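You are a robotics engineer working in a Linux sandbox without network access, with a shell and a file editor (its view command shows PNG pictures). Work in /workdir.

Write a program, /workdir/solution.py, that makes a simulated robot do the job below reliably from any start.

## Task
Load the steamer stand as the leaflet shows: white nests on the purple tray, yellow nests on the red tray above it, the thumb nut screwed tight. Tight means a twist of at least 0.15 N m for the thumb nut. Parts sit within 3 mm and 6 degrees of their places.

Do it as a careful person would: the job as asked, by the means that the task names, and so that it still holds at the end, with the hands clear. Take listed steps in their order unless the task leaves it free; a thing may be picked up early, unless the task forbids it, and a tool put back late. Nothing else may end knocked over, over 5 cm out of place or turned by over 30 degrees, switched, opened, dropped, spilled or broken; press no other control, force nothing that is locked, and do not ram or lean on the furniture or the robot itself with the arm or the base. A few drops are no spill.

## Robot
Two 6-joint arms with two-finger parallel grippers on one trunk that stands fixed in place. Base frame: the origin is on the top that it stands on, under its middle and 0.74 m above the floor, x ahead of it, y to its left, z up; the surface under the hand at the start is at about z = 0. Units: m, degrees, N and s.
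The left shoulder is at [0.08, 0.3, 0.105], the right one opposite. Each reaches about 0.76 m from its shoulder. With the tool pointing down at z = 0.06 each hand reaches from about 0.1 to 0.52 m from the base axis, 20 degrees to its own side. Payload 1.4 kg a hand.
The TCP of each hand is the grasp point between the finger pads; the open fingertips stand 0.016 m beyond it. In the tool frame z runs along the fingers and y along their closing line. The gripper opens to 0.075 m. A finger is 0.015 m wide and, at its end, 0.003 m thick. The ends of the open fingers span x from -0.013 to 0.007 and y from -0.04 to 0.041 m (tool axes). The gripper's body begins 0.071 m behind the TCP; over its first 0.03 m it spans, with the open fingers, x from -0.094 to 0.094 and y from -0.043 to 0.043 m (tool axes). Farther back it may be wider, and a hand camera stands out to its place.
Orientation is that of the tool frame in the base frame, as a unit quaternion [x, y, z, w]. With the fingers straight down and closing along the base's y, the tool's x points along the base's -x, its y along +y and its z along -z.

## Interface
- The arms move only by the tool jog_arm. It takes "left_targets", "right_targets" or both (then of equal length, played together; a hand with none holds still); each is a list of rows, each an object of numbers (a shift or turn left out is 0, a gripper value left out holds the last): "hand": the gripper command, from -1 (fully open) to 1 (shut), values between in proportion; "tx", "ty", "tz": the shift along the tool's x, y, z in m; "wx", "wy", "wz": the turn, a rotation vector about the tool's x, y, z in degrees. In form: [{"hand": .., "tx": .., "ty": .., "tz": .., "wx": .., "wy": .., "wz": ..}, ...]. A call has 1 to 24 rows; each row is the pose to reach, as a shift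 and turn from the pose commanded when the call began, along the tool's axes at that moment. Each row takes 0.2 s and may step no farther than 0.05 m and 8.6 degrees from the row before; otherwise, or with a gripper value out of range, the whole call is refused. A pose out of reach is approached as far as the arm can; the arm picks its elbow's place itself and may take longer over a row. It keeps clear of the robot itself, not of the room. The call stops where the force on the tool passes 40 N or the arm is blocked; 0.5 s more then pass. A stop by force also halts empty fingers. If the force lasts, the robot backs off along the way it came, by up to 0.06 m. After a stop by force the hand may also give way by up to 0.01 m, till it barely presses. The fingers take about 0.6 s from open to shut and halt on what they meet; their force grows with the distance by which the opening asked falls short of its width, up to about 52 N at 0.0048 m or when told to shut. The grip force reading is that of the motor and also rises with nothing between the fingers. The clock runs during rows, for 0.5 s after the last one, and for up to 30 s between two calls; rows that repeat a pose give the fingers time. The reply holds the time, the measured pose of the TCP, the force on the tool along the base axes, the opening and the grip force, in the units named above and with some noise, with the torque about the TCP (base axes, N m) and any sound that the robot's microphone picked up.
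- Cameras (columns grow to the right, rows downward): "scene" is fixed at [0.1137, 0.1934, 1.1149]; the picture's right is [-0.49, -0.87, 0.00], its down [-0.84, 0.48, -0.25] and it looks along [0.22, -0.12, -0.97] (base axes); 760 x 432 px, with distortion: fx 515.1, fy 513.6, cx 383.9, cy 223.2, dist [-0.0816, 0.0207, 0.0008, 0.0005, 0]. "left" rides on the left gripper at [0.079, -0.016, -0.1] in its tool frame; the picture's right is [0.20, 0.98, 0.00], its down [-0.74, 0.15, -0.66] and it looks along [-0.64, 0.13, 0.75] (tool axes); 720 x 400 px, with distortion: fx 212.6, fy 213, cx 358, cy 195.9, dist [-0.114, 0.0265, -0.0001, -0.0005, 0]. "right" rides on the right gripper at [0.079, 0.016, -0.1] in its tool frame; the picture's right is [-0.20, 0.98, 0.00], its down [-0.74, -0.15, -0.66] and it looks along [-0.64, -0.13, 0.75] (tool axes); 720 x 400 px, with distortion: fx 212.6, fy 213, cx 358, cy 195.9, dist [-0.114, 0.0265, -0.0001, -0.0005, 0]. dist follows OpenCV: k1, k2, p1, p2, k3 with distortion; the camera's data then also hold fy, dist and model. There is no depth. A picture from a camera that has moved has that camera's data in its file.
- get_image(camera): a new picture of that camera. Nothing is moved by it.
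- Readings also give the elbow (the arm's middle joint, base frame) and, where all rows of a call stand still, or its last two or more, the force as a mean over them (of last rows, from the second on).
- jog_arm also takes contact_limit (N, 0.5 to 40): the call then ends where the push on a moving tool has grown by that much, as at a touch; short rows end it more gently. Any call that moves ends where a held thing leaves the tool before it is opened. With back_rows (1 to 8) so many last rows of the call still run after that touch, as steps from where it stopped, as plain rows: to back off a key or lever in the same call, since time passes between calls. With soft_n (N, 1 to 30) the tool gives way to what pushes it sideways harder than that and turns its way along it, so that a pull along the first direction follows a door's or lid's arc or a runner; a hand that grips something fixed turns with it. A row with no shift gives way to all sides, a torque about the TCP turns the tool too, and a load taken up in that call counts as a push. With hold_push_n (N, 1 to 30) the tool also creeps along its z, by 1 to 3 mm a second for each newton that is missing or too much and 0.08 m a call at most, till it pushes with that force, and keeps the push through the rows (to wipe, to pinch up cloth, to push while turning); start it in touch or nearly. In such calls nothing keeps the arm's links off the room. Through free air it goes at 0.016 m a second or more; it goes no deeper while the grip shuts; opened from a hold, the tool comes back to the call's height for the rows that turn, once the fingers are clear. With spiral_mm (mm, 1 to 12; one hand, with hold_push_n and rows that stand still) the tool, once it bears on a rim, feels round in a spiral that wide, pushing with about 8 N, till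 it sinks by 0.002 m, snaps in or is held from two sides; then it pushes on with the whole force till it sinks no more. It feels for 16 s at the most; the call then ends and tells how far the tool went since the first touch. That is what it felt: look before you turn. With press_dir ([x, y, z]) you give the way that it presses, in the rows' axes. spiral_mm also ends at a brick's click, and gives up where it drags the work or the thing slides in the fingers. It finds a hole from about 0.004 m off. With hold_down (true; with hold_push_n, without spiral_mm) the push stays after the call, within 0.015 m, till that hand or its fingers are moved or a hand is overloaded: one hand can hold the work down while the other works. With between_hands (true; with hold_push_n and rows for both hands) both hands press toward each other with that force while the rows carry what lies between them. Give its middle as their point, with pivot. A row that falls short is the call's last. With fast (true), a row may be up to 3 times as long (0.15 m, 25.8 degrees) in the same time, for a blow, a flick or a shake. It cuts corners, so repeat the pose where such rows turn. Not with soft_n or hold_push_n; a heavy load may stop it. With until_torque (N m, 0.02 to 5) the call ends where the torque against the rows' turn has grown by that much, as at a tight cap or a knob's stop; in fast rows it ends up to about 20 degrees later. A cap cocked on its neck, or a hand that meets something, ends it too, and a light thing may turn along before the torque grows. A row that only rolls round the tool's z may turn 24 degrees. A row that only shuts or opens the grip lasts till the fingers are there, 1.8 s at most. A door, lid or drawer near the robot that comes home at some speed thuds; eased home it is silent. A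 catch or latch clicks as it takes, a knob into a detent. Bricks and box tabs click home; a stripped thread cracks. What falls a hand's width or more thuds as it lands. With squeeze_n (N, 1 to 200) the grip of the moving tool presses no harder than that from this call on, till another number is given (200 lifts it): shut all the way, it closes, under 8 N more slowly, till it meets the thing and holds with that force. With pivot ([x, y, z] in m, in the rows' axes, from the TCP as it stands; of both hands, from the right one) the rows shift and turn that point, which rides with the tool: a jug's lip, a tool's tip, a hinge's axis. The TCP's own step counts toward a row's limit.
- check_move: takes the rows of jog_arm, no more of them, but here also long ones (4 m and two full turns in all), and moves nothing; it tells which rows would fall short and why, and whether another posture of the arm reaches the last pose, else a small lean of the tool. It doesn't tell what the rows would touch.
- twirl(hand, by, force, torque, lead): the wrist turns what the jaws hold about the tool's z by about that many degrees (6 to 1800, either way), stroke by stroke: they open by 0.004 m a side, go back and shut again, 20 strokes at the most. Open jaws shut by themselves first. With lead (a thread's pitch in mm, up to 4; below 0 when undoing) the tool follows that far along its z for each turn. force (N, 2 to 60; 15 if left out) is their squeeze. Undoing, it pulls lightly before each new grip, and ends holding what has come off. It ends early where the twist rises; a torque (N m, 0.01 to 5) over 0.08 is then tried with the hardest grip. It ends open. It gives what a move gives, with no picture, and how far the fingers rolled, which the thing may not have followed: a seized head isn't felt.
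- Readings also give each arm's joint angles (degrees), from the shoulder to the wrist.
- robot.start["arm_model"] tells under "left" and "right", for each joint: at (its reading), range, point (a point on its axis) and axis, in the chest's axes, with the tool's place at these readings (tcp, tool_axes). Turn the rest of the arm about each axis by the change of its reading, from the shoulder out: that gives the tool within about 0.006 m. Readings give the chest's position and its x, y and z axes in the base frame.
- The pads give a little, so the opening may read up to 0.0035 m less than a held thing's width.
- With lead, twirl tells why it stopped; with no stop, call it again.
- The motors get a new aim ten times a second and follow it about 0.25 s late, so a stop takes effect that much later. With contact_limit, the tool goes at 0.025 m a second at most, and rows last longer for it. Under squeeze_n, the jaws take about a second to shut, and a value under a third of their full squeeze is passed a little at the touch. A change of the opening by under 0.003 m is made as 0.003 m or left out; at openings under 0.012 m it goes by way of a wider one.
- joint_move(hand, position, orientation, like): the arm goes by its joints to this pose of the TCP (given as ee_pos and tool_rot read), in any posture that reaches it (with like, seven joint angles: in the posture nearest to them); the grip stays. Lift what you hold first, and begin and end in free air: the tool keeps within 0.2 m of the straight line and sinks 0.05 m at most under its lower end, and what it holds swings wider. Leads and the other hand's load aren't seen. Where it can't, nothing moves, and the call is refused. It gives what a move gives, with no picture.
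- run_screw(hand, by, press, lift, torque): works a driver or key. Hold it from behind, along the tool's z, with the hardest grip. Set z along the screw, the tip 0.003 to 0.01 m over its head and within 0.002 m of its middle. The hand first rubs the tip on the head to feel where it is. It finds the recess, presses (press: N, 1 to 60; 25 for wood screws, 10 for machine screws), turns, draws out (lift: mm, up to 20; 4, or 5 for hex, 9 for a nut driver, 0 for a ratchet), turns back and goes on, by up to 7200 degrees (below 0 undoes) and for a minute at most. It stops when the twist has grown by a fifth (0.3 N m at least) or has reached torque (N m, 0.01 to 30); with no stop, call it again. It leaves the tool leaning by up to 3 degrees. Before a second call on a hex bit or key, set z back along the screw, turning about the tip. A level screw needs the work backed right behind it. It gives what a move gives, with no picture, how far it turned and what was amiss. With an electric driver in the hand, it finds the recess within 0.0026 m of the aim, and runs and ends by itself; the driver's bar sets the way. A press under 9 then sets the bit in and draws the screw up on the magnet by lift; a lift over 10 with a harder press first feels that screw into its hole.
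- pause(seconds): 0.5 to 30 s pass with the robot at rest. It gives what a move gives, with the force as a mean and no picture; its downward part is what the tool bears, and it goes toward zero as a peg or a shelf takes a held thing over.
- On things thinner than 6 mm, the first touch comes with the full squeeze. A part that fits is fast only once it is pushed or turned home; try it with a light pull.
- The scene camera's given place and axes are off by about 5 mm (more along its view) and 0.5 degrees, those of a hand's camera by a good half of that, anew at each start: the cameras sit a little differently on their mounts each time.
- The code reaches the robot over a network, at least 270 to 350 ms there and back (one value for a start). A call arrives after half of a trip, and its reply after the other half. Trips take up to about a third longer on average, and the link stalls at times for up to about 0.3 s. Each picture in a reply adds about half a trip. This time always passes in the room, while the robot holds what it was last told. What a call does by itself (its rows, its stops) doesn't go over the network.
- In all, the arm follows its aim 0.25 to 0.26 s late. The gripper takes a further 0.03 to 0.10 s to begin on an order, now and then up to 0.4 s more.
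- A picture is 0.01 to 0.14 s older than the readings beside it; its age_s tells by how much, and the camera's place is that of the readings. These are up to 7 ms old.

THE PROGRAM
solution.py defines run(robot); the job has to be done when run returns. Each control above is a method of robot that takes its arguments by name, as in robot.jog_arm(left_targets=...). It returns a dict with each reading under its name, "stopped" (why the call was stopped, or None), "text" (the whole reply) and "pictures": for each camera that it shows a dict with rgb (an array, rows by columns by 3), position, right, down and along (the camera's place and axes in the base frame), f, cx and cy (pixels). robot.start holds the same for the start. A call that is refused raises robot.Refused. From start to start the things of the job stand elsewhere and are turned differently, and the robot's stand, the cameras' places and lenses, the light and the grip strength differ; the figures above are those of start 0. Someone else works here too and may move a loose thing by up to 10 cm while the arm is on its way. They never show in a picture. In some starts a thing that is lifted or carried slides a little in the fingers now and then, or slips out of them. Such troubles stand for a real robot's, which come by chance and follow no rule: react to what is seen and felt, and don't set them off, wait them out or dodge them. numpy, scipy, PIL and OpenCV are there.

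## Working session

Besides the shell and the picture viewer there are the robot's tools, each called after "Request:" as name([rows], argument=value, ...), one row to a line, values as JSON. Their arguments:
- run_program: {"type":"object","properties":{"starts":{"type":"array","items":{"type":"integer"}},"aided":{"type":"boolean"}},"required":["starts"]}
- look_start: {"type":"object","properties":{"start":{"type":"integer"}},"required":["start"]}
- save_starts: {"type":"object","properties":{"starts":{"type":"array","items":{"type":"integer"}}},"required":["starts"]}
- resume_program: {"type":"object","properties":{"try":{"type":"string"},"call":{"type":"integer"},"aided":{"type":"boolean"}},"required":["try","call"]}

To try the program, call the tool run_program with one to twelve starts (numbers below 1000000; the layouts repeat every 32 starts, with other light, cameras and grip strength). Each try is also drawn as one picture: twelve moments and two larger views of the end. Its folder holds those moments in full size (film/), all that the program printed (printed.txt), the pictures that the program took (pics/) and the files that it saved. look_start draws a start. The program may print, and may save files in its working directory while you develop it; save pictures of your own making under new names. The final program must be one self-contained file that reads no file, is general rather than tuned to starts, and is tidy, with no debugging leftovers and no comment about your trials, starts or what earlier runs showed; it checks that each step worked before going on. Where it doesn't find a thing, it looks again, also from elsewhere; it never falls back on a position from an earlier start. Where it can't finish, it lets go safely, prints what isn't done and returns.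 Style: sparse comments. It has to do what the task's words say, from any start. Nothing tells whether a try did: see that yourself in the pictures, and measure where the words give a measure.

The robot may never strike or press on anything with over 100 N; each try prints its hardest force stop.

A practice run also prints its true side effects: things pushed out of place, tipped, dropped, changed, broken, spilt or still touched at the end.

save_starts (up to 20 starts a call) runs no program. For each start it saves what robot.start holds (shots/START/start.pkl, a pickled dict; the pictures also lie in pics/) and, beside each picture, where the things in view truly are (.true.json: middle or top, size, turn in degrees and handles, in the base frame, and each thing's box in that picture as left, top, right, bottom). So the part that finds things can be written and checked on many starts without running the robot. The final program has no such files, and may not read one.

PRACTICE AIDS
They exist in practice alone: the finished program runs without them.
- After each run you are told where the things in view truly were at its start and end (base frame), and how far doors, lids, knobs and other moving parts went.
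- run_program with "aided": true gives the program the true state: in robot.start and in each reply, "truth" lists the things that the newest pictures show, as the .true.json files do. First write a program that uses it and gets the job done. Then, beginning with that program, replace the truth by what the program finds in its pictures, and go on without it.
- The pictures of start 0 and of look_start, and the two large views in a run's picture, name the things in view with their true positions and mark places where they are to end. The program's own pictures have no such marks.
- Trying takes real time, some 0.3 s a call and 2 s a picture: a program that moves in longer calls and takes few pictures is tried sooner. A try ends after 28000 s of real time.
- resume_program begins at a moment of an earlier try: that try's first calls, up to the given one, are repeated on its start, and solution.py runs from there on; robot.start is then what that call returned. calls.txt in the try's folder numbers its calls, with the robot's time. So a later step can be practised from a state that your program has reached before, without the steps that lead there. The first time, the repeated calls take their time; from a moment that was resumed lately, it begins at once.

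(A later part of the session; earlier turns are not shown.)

View /workdir/dev/m4.png

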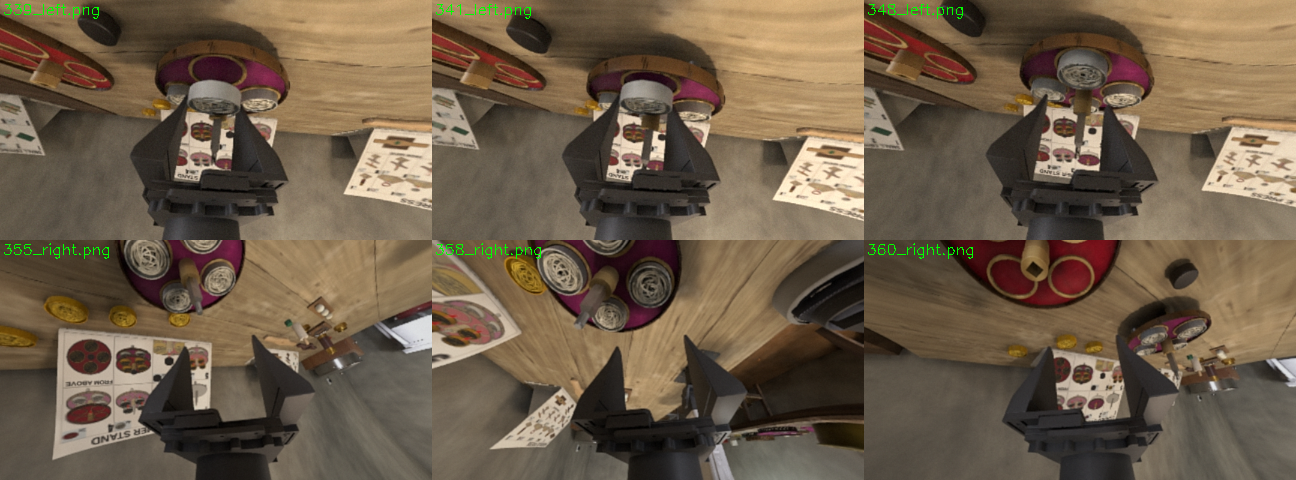

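Request:
run_program(starts=[472,473,474,475,476,477,478,479,480,481,482,498], aided=false)

```text
start 472: the program ran to its end; ended at 1406 s after 656 calls; force stops 0; side effects: none; picture: runs/041_start472/film.png
truly, at the start (base frame, m): steamer stand middle [0.233, -0.024, 0.074], turned 80.0 degrees; purple lined steaming tray middle [0.295, 0.228, 0.025], turned 124.0 degrees; white noodle nest middle [0.386, 0.027, 0.009], turned -154.0 degrees; white noodle nest middle [0.493, 0.309, 0.009], turned 111.0 degrees; white noodle nest middle [0.506, 0.155, 0.009], turned 140.0 degrees; white noodle nest middle [0.578, 0.279, 0.009], turned 166.0 degrees; red lined steaming tray middle [0.299, -0.351, 0.025], turned 177.0 degrees; yellow noodle nest middle [0.389, -0.181, 0.009], turned 12.0 degrees; yellow noodle nest middle [0.516, -0.156, 0.009], turned -101.0 degrees; yellow noodle nest middle [0.589, -0.292, 0.009], turned -140.0 degrees; yellow noodle nest middle [0.537, -0.442, 0.009], turned 95.0 degrees; thumb nut middle [0.314, -0.178, 0.012], turned 47.0 degrees; plunger cap middle [0.375, 0.41, 0.011], turned 90.0 degrees; plunger peg middle [0.375, 0.485, 0.053], turned 90.0 degrees; stiff dough ball middle [0.265, 0.445, 0.023], turned 90.0 degrees; stiff dough ball middle [0.265, 0.505, 0.023], turned 90.0 degrees
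truly, at the end (base frame, m): steamer stand middle [0.233, -0.024, 0.074], turned 80.0 degrees; purple lined steaming tray middle [0.233, -0.024, 0.057], turned 81.0 degrees; white noodle nest middle [0.292, -0.033, 0.047], turned -160.0 degrees; white noodle nest middle [0.225, -0.081, 0.047], turned 40.0 degrees; white noodle nest middle [0.176, -0.014, 0.047], turned 130.0 degrees; white noodle nest middle [0.242, 0.033, 0.047], turned 64.0 degrees; red lined steaming tray middle [0.234, -0.024, 0.107], turned -100.0 degrees; yellow noodle nest middle [0.292, -0.033, 0.097], turned 25.0 degrees; yellow noodle nest middle [0.224, -0.082, 0.097], turned -155.0 degrees; yellow noodle nest middle [0.177, -0.014, 0.097], turned -166.0 degrees; yellow noodle nest middle [0.244, 0.034, 0.097], turned -175.0 degrees; thumb nut middle [0.233, -0.024, 0.144], turned 53.0 degrees; stiff dough ball middle [0.265, 0.565, 0.023], turned 90.0 degrees; stiff dough ball middle [0.265, 0.445, 0.023], turned 90.0 degrees; plunger peg middle [0.375, 0.485, 0.053], turned 90.0 degrees; knurled collar middle [0.375, 0.575, 0.007], turned 90.0 degrees
The stand is loaded and the thumb nut is tight.

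start 473: the program ran to its end; ended at 1303 s after 603 calls; force stops 0; side effects: none; picture: runs/041_start473/film.png
truly, at the start (base frame, m): steamer stand middle [0.342, 0.169, 0.074], turned -87.0 degrees; purple lined steaming tray middle [0.287, 0.43, 0.025], turned -6.0 degrees; white noodle nest middle [0.495, 0.165, 0.009], turned -169.0 degrees; white noodle nest middle [0.144, 0.14, 0.009], turned 75.0 degrees; white noodle nest middle [0.465, 0.382, 0.009], turned 42.0 degrees; white noodle nest middle [0.445, 0.524, 0.009], turned 14.0 degrees; red lined steaming tray middle [0.278, -0.14, 0.025], turned -101.0 degrees; yellow noodle nest middle [0.503, 0.287, 0.009], turned 168.0 degrees; yellow noodle nest middle [0.503, 0.034, 0.009], turned 128.0 degrees; yellow noodle nest middle [0.541, -0.082, 0.009], turned -165.0 degrees; yellow noodle nest middle [0.577, -0.195, 0.009], turned 112.0 degrees; thumb nut middle [0.173, 0.057, 0.012], turned 132.0 degrees; steamer leaflet middle [0.666, 0.219, 0.133], turned -92.0 degrees; plunger cap middle [0.375, 0.61, 0.011], turned 90.0 degrees; stiff dough ball middle [0.265, 0.645, 0.023], turned 90.0 degrees; plunger peg middle [0.375, 0.685, 0.053], turned 90.0 degrees
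truly, at the end (base frame, m): purple lined steaming tray middle [0.343, 0.169, 0.057], turned -87.0 degrees; red lined steaming tray middle [0.342, 0.169, 0.107], turned -88.0 degrees; yellow noodle nest middle [0.341, 0.226, 0.097], turned 147.0 degrees; yellow noodle nest middle [0.4, 0.171, 0.097], turned 145.0 degrees; yellow noodle nest middle [0.285, 0.168, 0.097], turned -145.0 degrees; yellow noodle nest middle [0.344, 0.112, 0.097], turned 159.0 degrees; thumb nut middle [0.342, 0.169, 0.144], turned 160.0 degrees; stiff dough ball middle [0.265, 0.645, 0.023], turned 90.0 degrees; stiff dough ball middle [0.265, 0.705, 0.023], turned 90.0 degrees; stiff dough ball middle [0.265, 0.765, 0.023], turned 90.0 degrees; plunger peg middle [0.375, 0.685, 0.053], turned 90.0 degrees; plunger cap middle [0.375, 0.61, 0.011], turned 90.0 degrees
The stand is loaded and the thumb nut is tight.

start 474: the program ran to its end; ended at 1289 s after 611 calls; force stops 0; side effects: none; picture: runs/041_start474/film.png
truly, at the start (base frame, m): steamer stand middle [0.333, 0.059, 0.074], turned -82.0 degrees; purple lined steaming tray middle [0.224, 0.384, 0.025], turned 3.0 degrees; white noodle nest middle [0.563, 0.421, 0.009], turned 89.0 degrees; white noodle nest middle [0.502, 0.223, 0.009], turned -36.0 degrees; white noodle nest middle [0.332, 0.226, 0.009], turned 0.0 degrees; white noodle nest middle [0.448, 0.381, 0.009], turned 21.0 degrees; red lined steaming tray middle [0.248, -0.197, 0.025], turned -95.0 degrees; yellow noodle nest middle [0.471, 0.107, 0.009], turned 1.0 degrees; yellow noodle nest middle [0.498, -0.095, 0.009], turned 127.0 degrees; yellow noodle nest middle [0.497, -0.217, 0.009], turned -18.0 degrees;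 yellow noodle nest middle [0.357, -0.373, 0.009], turned -158.0 degrees; thumb nut middle [0.119, 0.036, 0.012], turned 151.0 degrees; plunger cap middle [0.375, 0.51, 0.011], turned 90.0 degrees; stiff dough ball middle [0.265, 0.545, 0.023], turned 90.0 degrees; plunger peg middle [0.375, 0.585, 0.053], turned 90.0 degrees; steamer leaflet middle [0.671, 0.099, 0.133], turned -93.0 degrees
truly, at the end (base frame, m): purple lined steaming tray middle [0.334, 0.059, 0.057], turned -82.0 degrees; red lined steaming tray middle [0.334, 0.06, 0.107], turned -81.0 degrees; yellow noodle nest middle [0.39, 0.069, 0.097], turned 5.0 degrees; yellow noodle nest middle [0.326, 0.118, 0.097], turned -169.0 degrees; yellow noodle nest middle [0.277, 0.051, 0.097], turned 6.0 degrees; yellow noodle nest middle [0.343, 0.004, 0.097], turned -70.0 degrees; thumb nut middle [0.334, 0.059, 0.144], turned 161.0 degrees; stiff dough ball middle [0.265, 0.545, 0.023], turned 90.0 degrees; stiff dough ball middle [0.265, 0.605, 0.023], turned 90.0 degrees; stiff dough ball middle [0.265, 0.665, 0.023], turned 90.0 degrees; plunger peg middle [0.375, 0.585, 0.053], turned 90.0 degrees; plunger cap middle [0.375, 0.51, 0.011], turned 90.0 degrees; knurled collar middle [0.375, 0.675, 0.007], turned 90.0 degrees
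The stand is loaded and the thumb nut is tight.

start 475: the program ran to its end; ended at 1402 s after 647 calls; force stops 0; side effects: none; picture: runs/041_start475/film.png
truly, at the start (base frame, m): steamer stand middle [0.268, 0.004, 0.074], turned -100.0 degrees; purple lined steaming tray middle [0.25, 0.238, 0.025], turned -71.0 degrees; white noodle nest middle [0.41, 0.001, 0.009], turned 83.0 degrees; white noodle nest middle [0.442, 0.096, 0.009], turned 136.0 degrees; white noodle nest middle [0.431, 0.208, 0.009], turned 162.0 degrees; white noodle nest middle [0.563, 0.257, 0.009], turned 157.0 degrees; red lined steaming tray middle [0.258, -0.37, 0.025], turned 158.0 degrees; yellow noodle nest middle [0.357, -0.172, 0.009], turned 79.0 degrees; yellow noodle nest middle [0.45, -0.184, 0.009], turned 136.0 degrees; yellow noodle nest middle [0.492, -0.292, 0.009], turned 16.0 degrees; yellow noodle nest middle [0.614, -0.381, 0.009], turned -8.0 degrees; thumb nut middle [0.234, -0.139, 0.012], turned -82.0 degrees; plunger cap middle [0.325, 0.41, 0.011], turned 90.0 degrees; plunger peg middle [0.325, 0.485, 0.053], turned 90.0 degrees; stiff dough ball middle [0.215, 0.445, 0.023], turned 90.0 degrees; pale plunger bar middle [0.435, 0.54, 0.008], turned -91.0 degrees
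truly, at the end (base frame, m): steamer stand middle [0.268, 0.004, 0.074], turned -100.0 degrees; purple lined steaming tray middle [0.268, 0.004, 0.057], turned -100.0 degrees; white noodle nest middle [0.259, -0.053, 0.047], turned 2.0 degrees; white noodle nest middle [0.278, 0.062, 0.047], turned -74.0 degrees; white noodle nest middle [0.326, -0.005, 0.047], turned 176.0 degrees; white noodle nest middle [0.212, 0.014, 0.047], turned -157.0 degrees; red lined steaming tray middle [0.269, 0.004, 0.107], turned -101.0 degrees; yellow noodle nest middle [0.326, -0.006, 0.097], turned 82.0 degrees; yellow noodle nest middle [0.28, 0.062, 0.097], turned -160.0 degrees; yellow noodle nest middle [0.258, -0.051, 0.097], turned 156.0 degrees; yellow noodle nest middle [0.212, 0.015, 0.097], turned 0.0 degrees; stiff dough ball middle [0.215, 0.565, 0.023], turned 90.0 degrees; stiff dough ball middle [0.215, 0.505, 0.023], turned 90.0 degrees; stiff dough ball middle [0.215, 0.445, 0.023], turned 90.0 degrees; plunger peg middle [0.325, 0.485, 0.053], turned 90.0 degrees; knurled collar middle [0.325, 0.575, 0.007], turned 90.0 degrees
The stand is loaded and the thumb nut is tight.

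start 476: the program ran to its end; ended at 1526 s after 706 calls; force stops 0; side effects: none; picture: runs/041_start476/film.png
truly, at the start (base frame, m): steamer stand middle [0.335, -0.247, 0.074], turned -102.0 degrees; purple lined steaming tray middle [0.324, 0.061, 0.025], turned -6.0 degrees; white noodle nest middle [0.474, -0.186, 0.009], turned 91.0 degrees; white noodle nest middle [0.499, -0.071, 0.009], turned 143.0 degrees; white noodle nest middle [0.571, 0.047, 0.009], turned 102.0 degrees; white noodle nest middle [0.568, 0.141, 0.009], turned -8.0 degrees; red lined steaming tray middle [0.228, -0.531, 0.025], turned -50.0 degrees; yellow noodle nest middle [0.512, -0.335, 0.009], turned 152.0 degrees; yellow noodle nest middle [0.431, -0.599, 0.009], turned -157.0 degrees; yellow noodle nest middle [0.424, -0.483, 0.009], turned 61.0 degrees; yellow noodle nest middle [0.578, -0.523, 0.009], turned 164.0 degrees; thumb nut middle [0.176, -0.299, 0.012], turned 61.0 degrees; plunger peg middle [0.375, 0.285, 0.053], turned 90.0 degrees; plunger cap middle [0.375, 0.21, 0.011], turned 90.0 degrees; knurled collar middle [0.375, 0.375, 0.007], turned 90.0 degrees; pale plunger bar middle [0.485, 0.34, 0.008], turned -91.0 degrees
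truly, at the end (base frame, m): steamer stand middle [0.244, -0.289, 0.074], turned -100.0 degrees; purple lined steaming tray middle [0.244, -0.289, 0.057], turned -99.0 degrees; white noodle nest middle [0.301, -0.298, 0.047], turned 66.0 degrees; white noodle nest middle [0.187, -0.279, 0.047], turned 114.0 degrees; white noodle nest middle [0.234, -0.346, 0.047], turned 112.0 degrees; white noodle nest middle [0.253, -0.231, 0.047], turned -72.0 degrees; red lined steaming tray middle [0.244, -0.289, 0.107], turned -10.0 degrees; yellow noodle nest middle [0.3, -0.299, 0.097], turned 126.0 degrees; yellow noodle nest middle [0.235, -0.345, 0.097], turned -177.0 degrees; yellow noodle nest middle [0.255, -0.231, 0.097], turned 131.0 degrees; yellow noodle nest middle [0.187, -0.278, 0.097], turned 167.0 degrees; thumb nut middle [0.244, -0.289, 0.144], turned 50.0 degrees; six-sided die ring middle [0.27, 0.67, 0.018], turned -90.0 degrees; stiff dough ball middle [0.265, 0.365, 0.023], turned 90.0 degrees; stiff dough ball middle [0.265, 0.305, 0.023], turned 90.0 degrees
The stand is loaded and the thumb nut is tight.

start 477: the program ran to its end; ended at 1352 s after 645 calls; force stops 0; side effects: none; picture: runs/041_start477/film.png
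truly, at the start (base frame, m): steamer stand middle [0.349, 0.07, 0.074], turned -91.0 degrees; purple lined steaming tray middle [0.321, 0.284, 0.025], turned -6.0 degrees; white noodle nest middle [0.487, 0.078, 0.009], turned -93.0 degrees; white noodle nest middle [0.189, 0.066, 0.009], turned 161.0 degrees; white noodle nest middle [0.505, 0.188, 0.009], turned 76.0 degrees; white noodle nest middle [0.531, 0.338, 0.009], turned 126.0 degrees; red lined steaming tray middle [0.325, -0.186, 0.025], turned -93.0 degrees; yellow noodle nest middle [0.485, -0.031, 0.009], turned 90.0 degrees; yellow noodle nest middle [0.495, -0.118, 0.009], turned 130.0 degrees; yellow noodle nest middle [0.514, -0.225, 0.009], turned 172.0 degrees; yellow noodle nest middle [0.407, -0.413, 0.009], turned -129.0 degrees; thumb nut middle [0.104, -0.004, 0.012], turned 106.0 degrees; plunger cap middle [0.375, 0.46, 0.011], turned 90.0 degrees; plunger peg middle [0.375, 0.535, 0.053], turned 90.0 degrees; stiff dough ball middle [0.265, 0.495, 0.023], turned 90.0 degrees; stiff dough ball middle [0.265, 0.555, 0.023], turned 90.0 degrees
truly, at the end (base frame, m): purple lined steaming tray middle [0.349, 0.069, 0.057], turned -1.0 degrees; red lined steaming tray middle [0.349, 0.07, 0.107], turned -91.0 degrees; yellow noodle nest middle [0.351, 0.127, 0.097], turned 65.0 degrees; yellow noodle nest middle [0.406, 0.068, 0.097], turned 143.0 degrees; yellow noodle nest middle [0.292, 0.07, 0.097], turned 153.0 degrees; yellow noodle nest middle [0.348, 0.01, 0.097], turned -44.0 degrees; thumb nut middle [0.349, 0.07, 0.144], turned -32.0 degrees; stiff dough ball middle [0.265, 0.555, 0.023], turned 90.0 degrees; stiff dough ball middle [0.265, 0.495, 0.023], turned 90.0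 degrees; stiff dough ball middle [0.265, 0.615, 0.023], turned 90.0 degrees; plunger peg middle [0.375, 0.535, 0.053], turned 90.0 degrees; knurled collar middle [0.375, 0.625, 0.007], turned 90.0 degrees; plunger cap middle [0.375, 0.46, 0.011], turned 90.0 degrees
The stand is loaded and the thumb nut is tight.

start 478: the program ran to its end; ended at 1530 s after 695 calls; force stops 0; side effects: none; picture: runs/041_start478/film.png
truly, at the start (base frame, m): steamer stand middle [0.327, 0.114, 0.074], turned -88.0 degrees; purple lined steaming tray middle [0.312, 0.36, 0.025], turned -91.0 degrees; white noodle nest middle [0.509, 0.116, 0.009], turned 91.0 degrees; white noodle nest middle [0.472, 0.207, 0.009], turned 131.0 degrees; white noodle nest middle [0.479, 0.339, 0.009], turned 120.0 degrees; white noodle nest middle [0.588, 0.421, 0.009], turned -154.0 degrees; red lined steaming tray middle [0.263, -0.211, 0.025], turned -111.0 degrees; yellow noodle nest middle [0.467, 0.02, 0.009], turned 100.0 degrees; yellow noodle nest middle [0.513, -0.069, 0.009], turned -163.0 degrees; yellow noodle nest middle [0.5, -0.149, 0.009], turned 177.0 degrees; yellow noodle nest middle [0.479, -0.271, 0.009], turned 113.0 degrees; thumb nut middle [0.162, 0.052, 0.012], turned -175.0 degrees; plunger cap middle [0.375, 0.51, 0.011], turned 90.0 degrees; stiff dough ball middle [0.265, 0.545, 0.023], turned 90.0 degrees; plunger peg middle [0.375, 0.585, 0.053], turned 90.0 degrees; stiff dough ball middle [0.265, 0.605, 0.023], turned 90.0 degrees
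truly, at the end (base frame, m): purple lined steaming tray middle [0.327, 0.114, 0.057], turned -178.0 degrees; red lined steaming tray middle [0.327, 0.114, 0.107], turned -88.0 degrees; yellow noodle nest middle [0.325, 0.171, 0.097], turned 71.0 degrees; yellow noodle nest middle [0.384, 0.116, 0.097], turned -143.0 degrees; yellow noodle nest middle [0.269, 0.112, 0.097], turned -173.0 degrees; yellow noodle nest middle [0.329, 0.055, 0.097], turned 179.0 degrees; thumb nut middle [0.327, 0.114, 0.144], turned -159.0 degrees; stiff dough ball middle [0.265, 0.545, 0.023], turned 90.0 degrees; stiff dough ball middle [0.265, 0.605, 0.023], turned 90.0 degrees; stiff dough ball middle [0.265, 0.665, 0.023], turned 90.0 degrees; plunger peg middle [0.375, 0.585, 0.053], turned 90.0 degrees; plunger cap middle [0.375, 0.51, 0.011], turned 90.0 degrees
the left arm stopped: stopped in row 8 (left hand): the held thing left the tool; the commanded pose is now the measured one
the white nest has slipped out of the hand
The stand is loaded and the thumb nut is tight.

start 479: the program ran to its end; ended at 1374 s after 634 calls; force stops 0; side effects: none; picture: runs/041_start479/film.png
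truly, at the start (base frame, m): steamer stand middle [0.285, 0.183, 0.074], turned 94.0 degrees; purple lined steaming tray middle [0.215, 0.465, 0.025], turned -12.0 degrees; white noodle nest middle [0.395, 0.351, 0.009], turned 100.0 degrees; white noodle nest middle [0.391, 0.48, 0.009], turned -136.0 degrees; white noodle nest middle [0.493, 0.32, 0.009], turned -169.0 degrees; white noodle nest middle [0.663, 0.453, 0.009], turned -116.0 degrees; red lined steaming tray middle [0.314, -0.109, 0.025], turned -122.0 degrees; yellow noodle nest middle [0.425, 0.132, 0.009], turned 80.0 degrees; yellow noodle nest middle [0.5, 0.046, 0.009], turned -165.0 degrees; yellow noodle nest middle [0.594, -0.122, 0.009], turned 99.0 degrees; yellow noodle nest middle [0.637, -0.218, 0.009], turned 12.0 degrees; thumb nut middle [0.247, 0.308, 0.012], turned 158.0 degrees; steamer leaflet middle [0.657, 0.157, 0.133], turned -90.0 degrees; plunger cap middle [0.375, 0.61, 0.011], turned 90.0 degrees; stiff dough ball middle [0.265, 0.645, 0.023], turned 90.0 degrees; plunger peg middle [0.375, 0.685, 0.053], turned 90.0 degrees
truly, at the end (base frame, m): steamer stand middle [0.285, 0.183, 0.074], turned 94.0 degrees; purple lined steaming tray middle [0.285, 0.183, 0.057], turned -86.0 degrees; white noodle nest middle [0.29, 0.125, 0.047], turned 90.0 degrees; white noodle nest middle [0.227, 0.178, 0.047], turned 175.0 degrees; red lined steaming tray middle [0.285, 0.183, 0.107], turned -85.0 degrees; yellow noodle nest middle [0.343, 0.187, 0.097], turned 35.0 degrees; yellow noodle nest middle [0.281, 0.24, 0.097], turned 160.0 degrees; yellow noodle nest middle [0.29, 0.125, 0.097], turned 139.0 degrees; yellow noodle nest middle [0.227, 0.178, 0.097], turned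 52.0 degrees; thumb nut middle [0.285, 0.183, 0.144], turned 46.0 degrees; stiff dough ball middle [0.265, 0.645, 0.023], turned 90.0 degrees; stiff dough ball middle [0.265, 0.705, 0.023], turned 90.0 degrees; stiff dough ball middle [0.265, 0.765, 0.023], turned 90.0 degrees; plunger peg middle [0.375, 0.685, 0.053], turned 90.0 degrees; plunger cap middle [0.375, 0.61, 0.011], turned 90.0 degrees
The stand is loaded and the thumb nut is tight.

start 480: the program ran to its end; ended at 1363 s after 614 calls; force stops 0; side effects: none; picture: runs/041_start480/film.png
truly, at the start (base frame, m): steamer stand middle [0.321, 0.129, 0.074], turned -85.0 degrees; purple lined steaming tray middle [0.339, 0.401, 0.025], turned -82.0 degrees; white noodle nest middle [0.138, 0.166, 0.009], turned -73.0 degrees; white noodle nest middle [0.494, 0.116, 0.009], turned -37.0 degrees; white noodle nest middle [0.524, 0.337, 0.009], turned 63.0 degrees; white noodle nest middle [0.613, 0.425, 0.009], turned 100.0 degrees; red lined steaming tray middle [0.266, -0.128, 0.025], turned 50.0 degrees; yellow noodle nest middle [0.46, -0.027, 0.009], turned -132.0 degrees; yellow noodle nest middle [0.506, -0.279, 0.009], turned -162.0 degrees; yellow noodle nest middle [0.472, -0.192, 0.009], turned -67.0 degrees; yellow noodle nest middle [0.609, -0.218, 0.009], turned -69.0 degrees; thumb nut middle [0.183, 0.264, 0.012], turned -162.0 degrees; plunger cap middle [0.375, 0.56, 0.011], turned 90.0 degrees; steamer leaflet middle [0.678, 0.122, 0.133], turned -89.0 degrees; stiff dough ball middle [0.265, 0.595, 0.023], turned 90.0 degrees; plunger peg middle [0.375, 0.635, 0.053], turned 90.0 degrees
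truly, at the end (base frame, m): purple lined steaming tray middle [0.321, 0.128, 0.057], turned -175.0 degrees; white noodle nest middle [0.327, 0.07, 0.047], turned -108.0 degrees; red lined steaming tray middle [0.321, 0.129, 0.107], turned 96.0 degrees; yellow noodle nest middle [0.377, 0.134, 0.097], turned -98.0 degrees; yellow noodle nest middle [0.262, 0.123, 0.097], turned -116.0 degrees; yellow noodle nest middle [0.326, 0.071, 0.097], turned -12.0 degrees; yellow noodle nest middle [0.314, 0.185, 0.097], turned -5.0 degrees; thumb nut middle [0.321, 0.129, 0.144], turned 120.0 degrees; stiff dough ball middle [0.265, 0.595, 0.023], turned 90.0 degrees; stiff dough ball middle [0.265, 0.655, 0.023], turned 90.0 degrees; stiff dough ball middle [0.265, 0.715, 0.023], turned 90.0 degrees; plunger peg middle [0.375, 0.635, 0.053], turned 90.0 degrees; plunger cap middle [0.375, 0.56, 0.011], turned 90.0 degrees
The stand is loaded and the thumb nut is tight.

start 481: the program ran to its end; ended at 1609 s after 727 calls; force stops 0; side effects: none; picture: runs/041_start481/film.png
truly, at the start (base frame, m): steamer stand middle [0.317, 0.025, 0.074], turned 3.0 degrees; purple lined steaming tray middle [0.251, 0.265, 0.025], turned 178.0 degrees; white noodle nest middle [0.432, 0.354, 0.009], turned 74.0 degrees; white noodle nest middle [0.459, 0.132, 0.009], turned -50.0 degrees; white noodle nest middle [0.423, 0.254, 0.009], turned 168.0 degrees; white noodle nest middle [0.535, 0.333, 0.009], turned -76.0 degrees; red lined steaming tray middle [0.248, -0.286, 0.025], turned -115.0 degrees; yellow noodle nest middle [0.436, -0.136, 0.009], turned -164.0 degrees; yellow noodle nest middle [0.594, -0.264, 0.009], turned 110.0 degrees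; yellow noodle nest middle [0.478, -0.265, 0.009], turned -64.0 degrees; yellow noodle nest middle [0.561, -0.371, 0.009], turned -170.0 degrees; thumb nut middle [0.105, 0.018, 0.012], turned 106.0 degrees; plunger cap middle [0.325, 0.46, 0.011], turned 90.0 degrees; plunger peg middle [0.325, 0.535, 0.053], turned 90.0 degrees; stiff dough ball middle [0.215, 0.495, 0.023], turned 90.0 degrees; pale plunger bar middle [0.435, 0.59, 0.008], turned -91.0 degrees
truly, at the end (base frame, m): purple lined steaming tray middle [0.317, 0.025, 0.057], turned 94.0 degrees; white noodle nest middle [0.258, 0.022, 0.047], turned -9.0 degrees; red lined steaming tray middle [0.317, 0.026, 0.107], turned 4.0 degrees; yellow noodle nest middle [0.315, 0.084, 0.097], turned -101.0 degrees; yellow noodle nest middle [0.26, 0.023, 0.097], turned 67.0 degrees; yellow noodle nest middle [0.321, -0.031, 0.097], turned 32.0 degrees; yellow noodle nest middle [0.376, 0.031, 0.097], turned -129.0 degrees; thumb nut middle [0.317, 0.025, 0.144], turned 98.0 degrees; stiff dough ball middle [0.215, 0.555, 0.023], turned 90.0 degrees; stiff dough ball middle [0.215, 0.615, 0.023], turned 90.0 degrees; stiff dough ball middle [0.215, 0.495, 0.023], turned 90.0 degrees; plunger peg middle [0.325, 0.535, 0.053], turned 90.0 degrees; knurled collar middle [0.325, 0.625, 0.007], turned 90.0 degrees; plunger cap middle [0.325, 0.46, 0.011], turned 90.0 degrees
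the left arm stopped: stopped in row 6 (left hand): the held thing left the tool; the commanded pose is now the measured one
the white nest has slipped out of the hand
The stand is loaded and the thumb nut is tight.

start 482: the program ran to its end; ended at 1372 s after 631 calls; force stops 0; side effects: none; picture: runs/041_start482/film.png
truly, at the start (base frame, m): steamer stand middle [0.179, -0.017, 0.074], turned -54.0 degrees; purple lined steaming tray middle [0.336, 0.234, 0.025], turned 1.0 degrees; white noodle nest middle [0.499, -0.033, 0.009], turned 83.0 degrees; white noodle nest middle [0.352, 0.03, 0.009], turned -54.0 degrees; white noodle nest middle [0.638, 0.26, 0.009], turned 45.0 degrees; white noodle nest middle [0.49, 0.075, 0.009], turned 114.0 degrees; red lined steaming tray middle [0.236, -0.343, 0.025], turned -173.0 degrees; yellow noodle nest middle [0.457, -0.207, 0.009], turned -28.0 degrees; yellow noodle nest middle [0.41, -0.117, 0.009], turned 8.0 degrees; yellow noodle nest middle [0.49, -0.311, 0.009], turned -166.0 degrees; yellow noodle nest middle [0.426, -0.501, 0.009], turned 138.0 degrees; thumb nut middle [0.215, -0.187, 0.012], turned -77.0 degrees; plunger cap middle [0.375, 0.41, 0.011], turned 90.0 degrees; plunger peg middle [0.375, 0.485, 0.053], turned 90.0 degrees; stiff dough ball middle [0.265, 0.445, 0.023], turned 90.0 degrees; stiff dough ball middle [0.265, 0.505, 0.023], turned 90.0 degrees
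truly, at the end (base frame, m): purple lined steaming tray middle [0.179, -0.017, 0.057], turned -54.0 degrees; white noodle nest middle [0.145, 0.029, 0.047], turned -17.0 degrees; red lined steaming tray middle [0.179, -0.017, 0.107], turned -53.0 degrees; yellow noodle nest middle [0.132, -0.051, 0.097], turned 2.0 degrees; yellow noodle nest middle [0.224, 0.017, 0.097], turned 45.0 degrees; yellow noodle nest middle [0.213, -0.065, 0.097], turned -46.0 degrees; yellow noodle nest middle [0.143, 0.029, 0.097], turned -86.0 degrees; thumb nut middle [0.179, -0.017, 0.144], turned -40.0 degrees; stiff dough ball middle [0.265, 0.565, 0.023], turned 90.0 degrees; stiff dough ball middle [0.265, 0.505, 0.023], turned 90.0 degrees; stiff dough ball middle [0.265, 0.445, 0.023], turned 90.0 degrees; plunger peg middle [0.375, 0.485, 0.053], turned 90.0 degrees; knurled collar middle [0.375, 0.575, 0.007], turned 90.0 degrees; plunger cap middle [0.375, 0.41, 0.011], turned 90.0 degrees
The stand is loaded and the thumb nut is tight.

start 498: the program ran to its end; ended at 1615 s after 744 calls; force stops 0; side effects: none; picture: runs/041_start498/film.png
truly, at the start (base frame, m): steamer stand middle [0.363, 0.148, 0.074], turned -94.0 degrees; purple lined steaming tray middle [0.303, 0.384, 0.025], turned 67.0 degrees; white noodle nest middle [0.503, 0.208, 0.009], turned 78.0 degrees; white noodle nest middle [0.482, 0.29, 0.009], turned 101.0 degrees; white noodle nest middle [0.495, 0.425, 0.009], turned 123.0 degrees; white noodle nest middle [0.565, 0.579, 0.009], turned -15.0 degrees; red lined steaming tray middle [0.226, -0.118, 0.025], turned -74.0 degrees; yellow noodle nest middle [0.502, 0.049, 0.009], turned 67.0 degrees; yellow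 noodle nest middle [0.419, -0.196, 0.009], turned 19.0 degrees; yellow noodle nest middle [0.443, -0.096, 0.009], turned -156.0 degrees; yellow noodle nest middle [0.671, -0.13, 0.009], turned 122.0 degrees; thumb nut middle [0.216, 0.148, 0.012], turned 24.0 degrees; steamer leaflet middle [0.663, 0.176, 0.133], turned -92.0 degrees; plunger cap middle [0.375, 0.61, 0.011], turned 90.0 degrees; stiff dough ball middle [0.265, 0.645, 0.023], turned 90.0 degrees; plunger peg middle [0.375, 0.685, 0.053], turned 90.0 degrees
truly, at the end (base frame, m): steamer stand middle [0.363, 0.148, 0.074], turned -94.0 degrees; purple lined steaming tray middle [0.363, 0.148, 0.057], turned -4.0 degrees; white noodle nest middle [0.359, 0.09, 0.047], turned 5.0 degrees; white noodle nest middle [0.367, 0.206, 0.047], turned 48.0 degrees; white noodle nest middle [0.422, 0.143, 0.047], turned 25.0 degrees; white noodle nest middle [0.306, 0.151, 0.047], turned -68.0 degrees; red lined steaming tray middle [0.363, 0.148, 0.107], turned -5.0 degrees; yellow noodle nest middle [0.307, 0.152, 0.097], turned 53.0 degrees; yellow noodle nest middle [0.36, 0.09, 0.097], turned 52.0 degrees; yellow noodle nest middle [0.367, 0.204, 0.097], turned 165.0 degrees; yellow noodle nest middle [0.422, 0.142, 0.097], turned -171.0 degrees; thumb nut middle [0.363, 0.148, 0.144], turned -31.0 degrees; stiff dough ball middle [0.265, 0.645, 0.023], turned 90.0 degrees; stiff dough ball middle [0.265, 0.705, 0.023], turned 90.0 degrees; stiff dough ball middle [0.265, 0.765, 0.023], turned 90.0 degrees; plunger peg middle [0.375, 0.685, 0.053], turned 90.0 degrees
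the yellow nest keeps moving
The stand is loaded and the thumb nut is tight.
```

View /workdir/runs/041_start475/film.png

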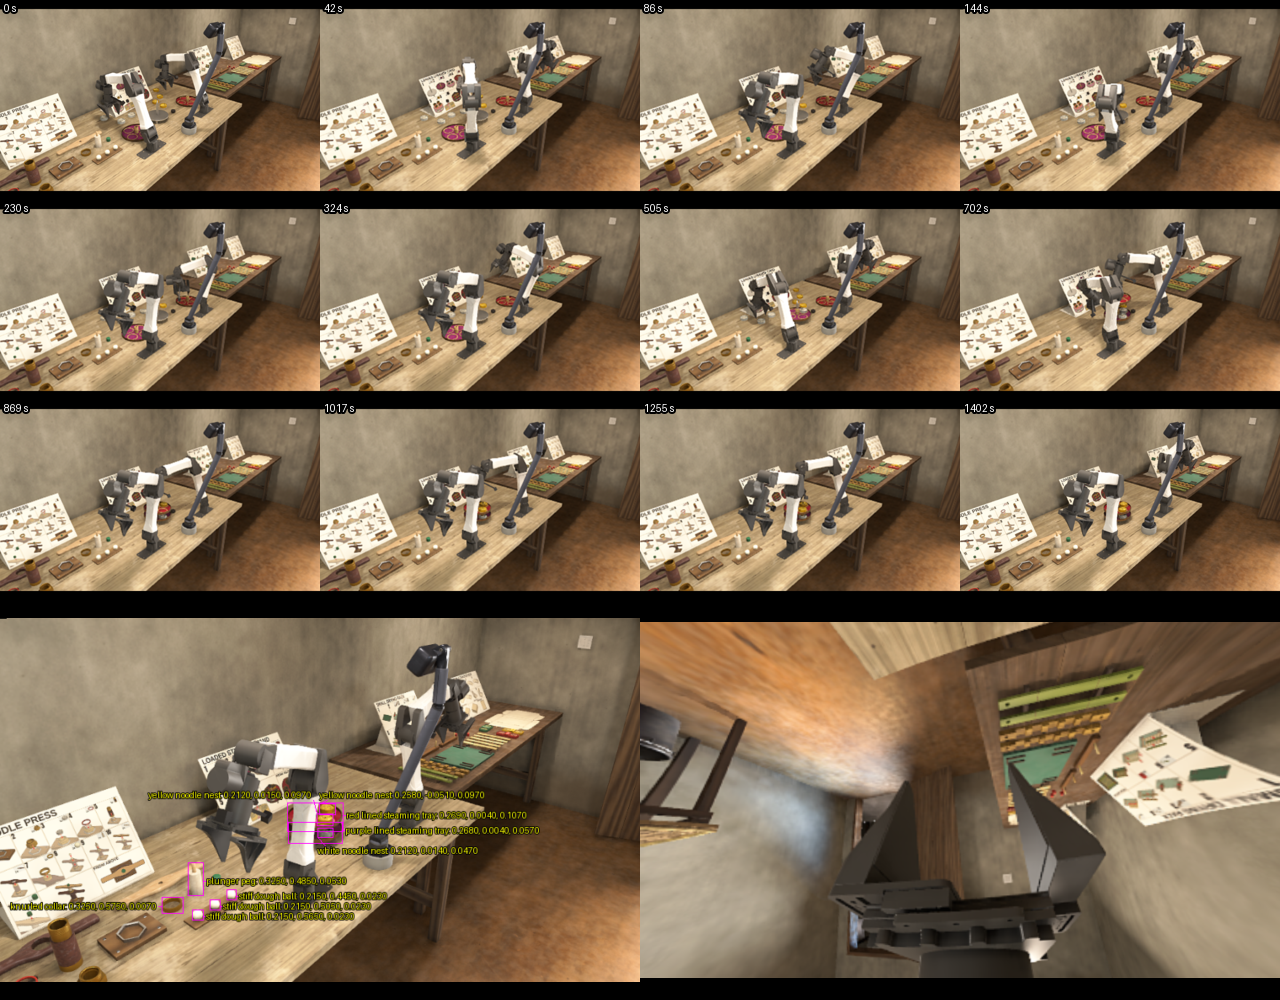

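View /workdir/runs/041_start476/film.png

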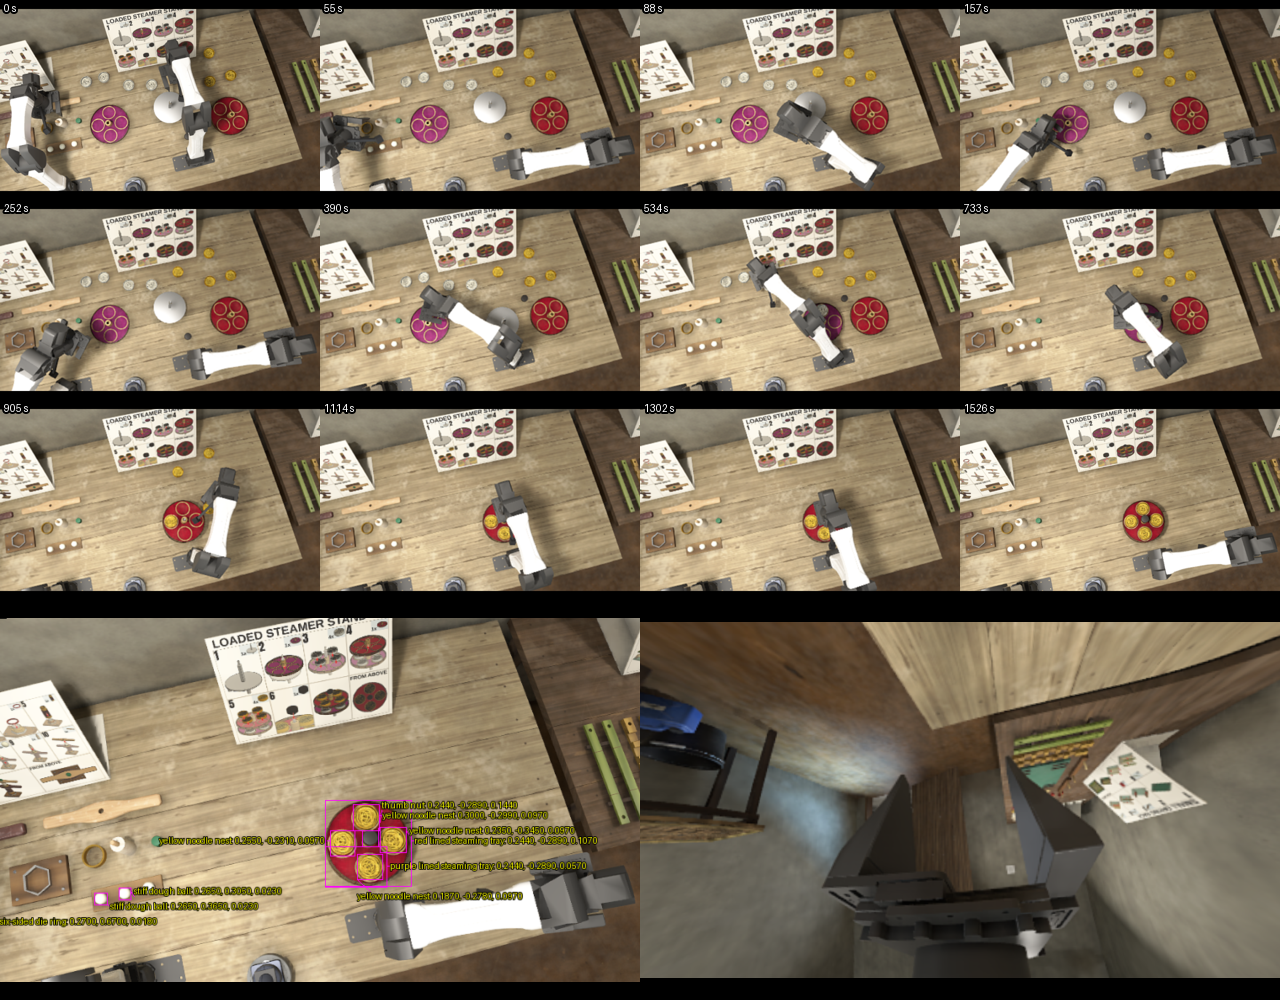

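View /workdir/runs/041_start498/film.png

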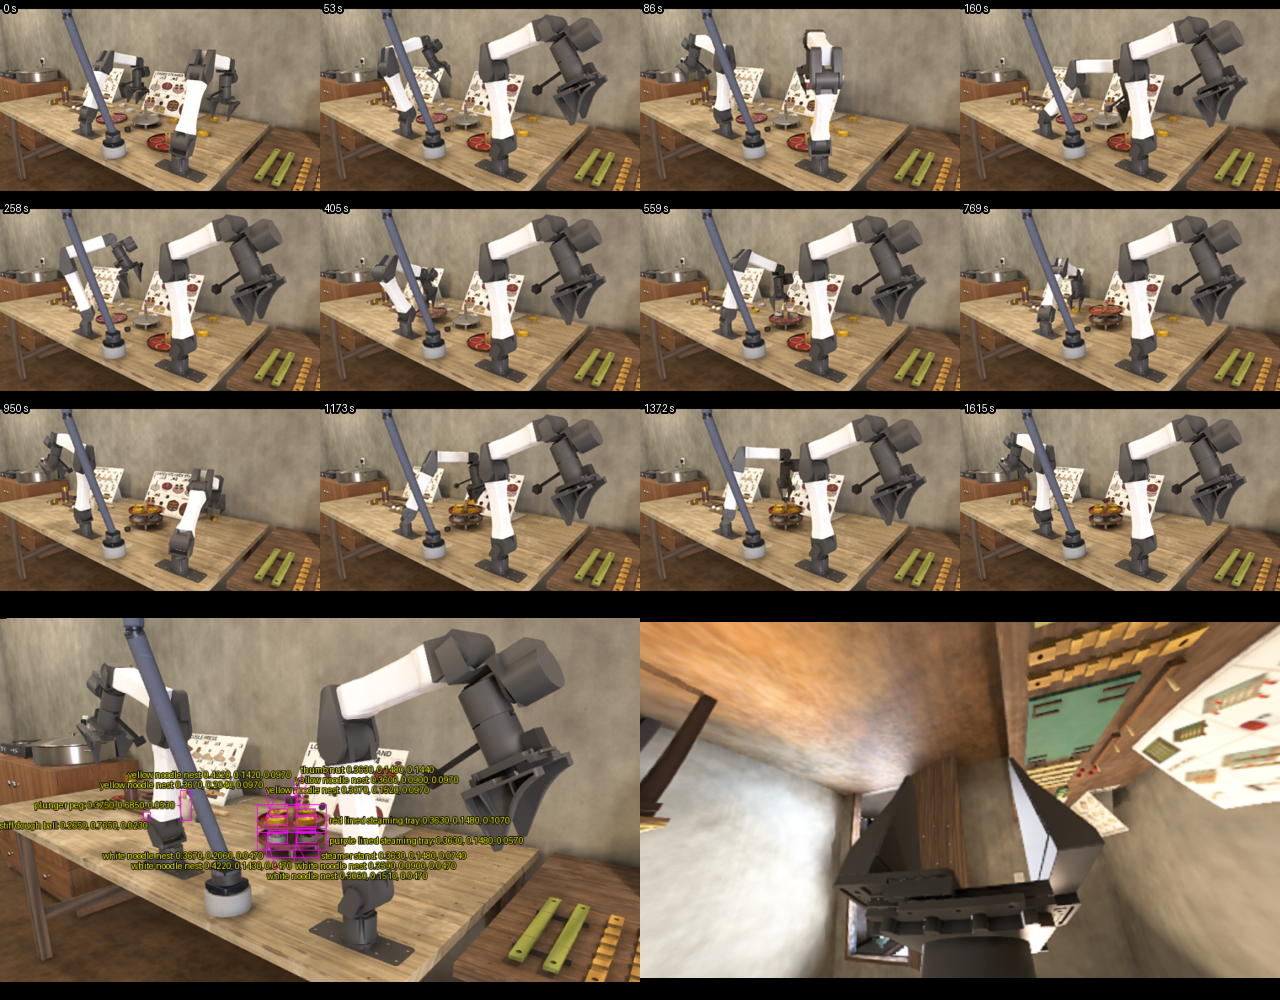

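```bash
cd /workdir && cat > dev/strip.py <<'E'
import sys,glob,cv2,numpy as np
d,a,b,out=sys.argv[1],int(sys.argv[2]),int(sys.argv[3]),sys.argv[4]; n=int(sys.argv[5]) if len(sys.argv)>5 else 12
fs=sorted(glob.glob(f'runs/{d}/pics/*_left.png')+glob.glob(f'runs/{d}/pics/*_right.png'))
fs=[f for f in fs if a<=int(f.split('/')[-1].split('_')[0])<=b]
print(len(fs),[f.split('/')[-1][:-4] for f in fs])
fs=[fs[i] for i in np.unique(np.linspace(0,len(fs)-1,n).round().astype(int))]
tiles=[]
for f in fs:
    t=cv2.resize(cv2.imread(f),(396,220)); cv2.putText(t,f.split('/')[-1],(2,14),0,.5,(0,255,0),1); tiles.append(t)
while len(tiles)%3: tiles.append(np.zeros_like(tiles[0]))
cv2.imwrite(out,np.vstack([np.hstack(tiles[i:i+3]) for i in range(0,len(tiles),3)]))
E
python dev/strip.py 041_start475 630 999 dev/m5.png 3
awk '$2>=250 && $2<=395' runs/041_start476/calls.txt | awk '{printf "%s:%s:%s ", $1,$2,substr($4,1,3)}'; echo
python dev/strip.py 041_start476 135 215 dev/m6.png 15
grep -n "def make_room" -A32 src/g_plan.py
```

```text
10 ['631_right', '640_right', '649_right', '658_right', '666_right', '676_right', '684_right', '692_right', '702_right', '705_right']
107:252.4:jog 108:256.9:jog 109:258.1:jog 110:258.5:get 111:262.1:jog 112:263.2:jog 113:263.6:get 114:267.3:jog 115:268.4:jog 116:268.8:get 117:272.6:jog 118:276.6:jog 119:280.2:jog 120:281.4:jog 121:281.8:get 122:285.3:jog 123:286.4:jog 124:286.8:get 125:290.9:jog 126:292.1:jog 127:292.4:get 128:297.3:jog 129:301.8:jog 130:303.1:jog 131:303.4:get 132:307.1:jog 133:308.1:jog 134:308.6:get 135:312.4:jog 136:313.5:jog 137:313.9:get 138:327.5:jog 139:327.9:get 140:330.9:jog 141:331.3:get 142:333.5:jog 143:333.9:get 144:336.0:jog 145:336.4:get 146:339.4:jog 147:339.7:get 148:342.3:jog 149:342.7:get 150:346.1:jog 151:346.4:get 152:348.8:jog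 153:351.4:jog 154:352.8:jog 155:355.1:jog 156:355.5:get 157:361.6:jog 158:362.7:jog 159:363.1:get 160:366.6:jog 161:367.7:jog 162:368.1:get 163:372.2:jog 164:373.3:jog 165:373.7:get 166:377.9:jog 167:379.0:jog 168:379.4:get 169:382.7:jog 170:383.8:jog 171:384.2:get 172:389.8:jog 173:390.2:get 174:392.8:jog 175:393.1:get 
26 ['135_left', '140_left', '143_left', '147_left', '153_right', '156_right', '159_right', '164_right', '167_right', '171_right', '173_right', '176_right', '178_right', '180_right', '182_right', '184_right', '186_right', '192_right', '195_right', '199_right', '202_right', '205_right', '208_right', '211_right', '213_right', '215_right']
154:    def make_room(self):
155-        """A move for a part that would be hard to get at once the trays are on the stand, or None."""
156-        stud = Seat(self.all_of('stand')[0], upright((DISC_Z + 2 * TRAY_H) * UP))
157-        onto_stud = np.array([self.seat_costs(arm, 'nut', stud) for arm in self.arms.values()])
158-
159-        def later(part, pose):
160-            heights = [DISC_Z + .005, DISC_Z + TRAY_H + .005][:1 if part.kind == 'white' else 2]
161-            self.parts += [Part('red', upright(self.top().place * [1, 1, 0] + height * UP)) for height in heights]
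162-            costs = self.all_pick_costs(part, pose)
163-            del self.parts[-len(heights):]
164-            return (costs + onto_stud).min() - onto_stud.min() if part.kind == 'nut' else costs.min()
165-
166-        for part in self.loose('white') + self.loose('yellow') + self.loose('nut'):
167-            if norm((part.place - self.top().place)[:2]) < .28 and (stay := later(part, part.pose)) > 3:
168-                picks = self.all_pick_costs(part, part.pose)
169-                note('hemmed in', part.kind, part.place, 'now %.1f later %.1f' % (picks.min(), stay))  #D
170-                if picks.min() + 2 < stay:
171-                    cost, seat, there = self.stopover(
172-                        part, picks, self.front_of(picks), lambda pose: later(part, pose), picks.min() + 1)
173-                    if cost + 1 < stay:
174-                        return self.move(part, seat, there)
175-
176-    def righting(self, part):
177-        """A move that turns a tipped part as far toward upright as one grip allows."""
178-        body, opening = lying(part.kind, part.lean), GRIPS[part.kind][3]
179-        middle = apply(body, np.mean([height for _, height in RIMS[part.kind][-2:]]) * UP)
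180-        middle[2] = max(middle[2], .0135)
181-        grips = tool_pose(middle, TURNS[::18] if part.lean % 180 else TURNS, TILTS[:, None]) @ motion(-PAD)
182-        picks = {arm: self.rate(arm, part.pose @ grips, HOVER, opening, [part]) for arm in self.arms.values()}
183-        arm = min(picks, key=lambda arm: picks[arm].min(1).clip(0, 10).sum())
184-        seats = self.table_seats(part, arm.base + [.33, 0, 0])[:6]
185-        ends = tool_pose(.017 * UP, TURNS, TILTS[:, None]) @ motion(-PAD)
186-        places = np.reshape([self.rate(arm, seat.pose @ ends, HOVER, opening, [part]) for seat in seats],
```

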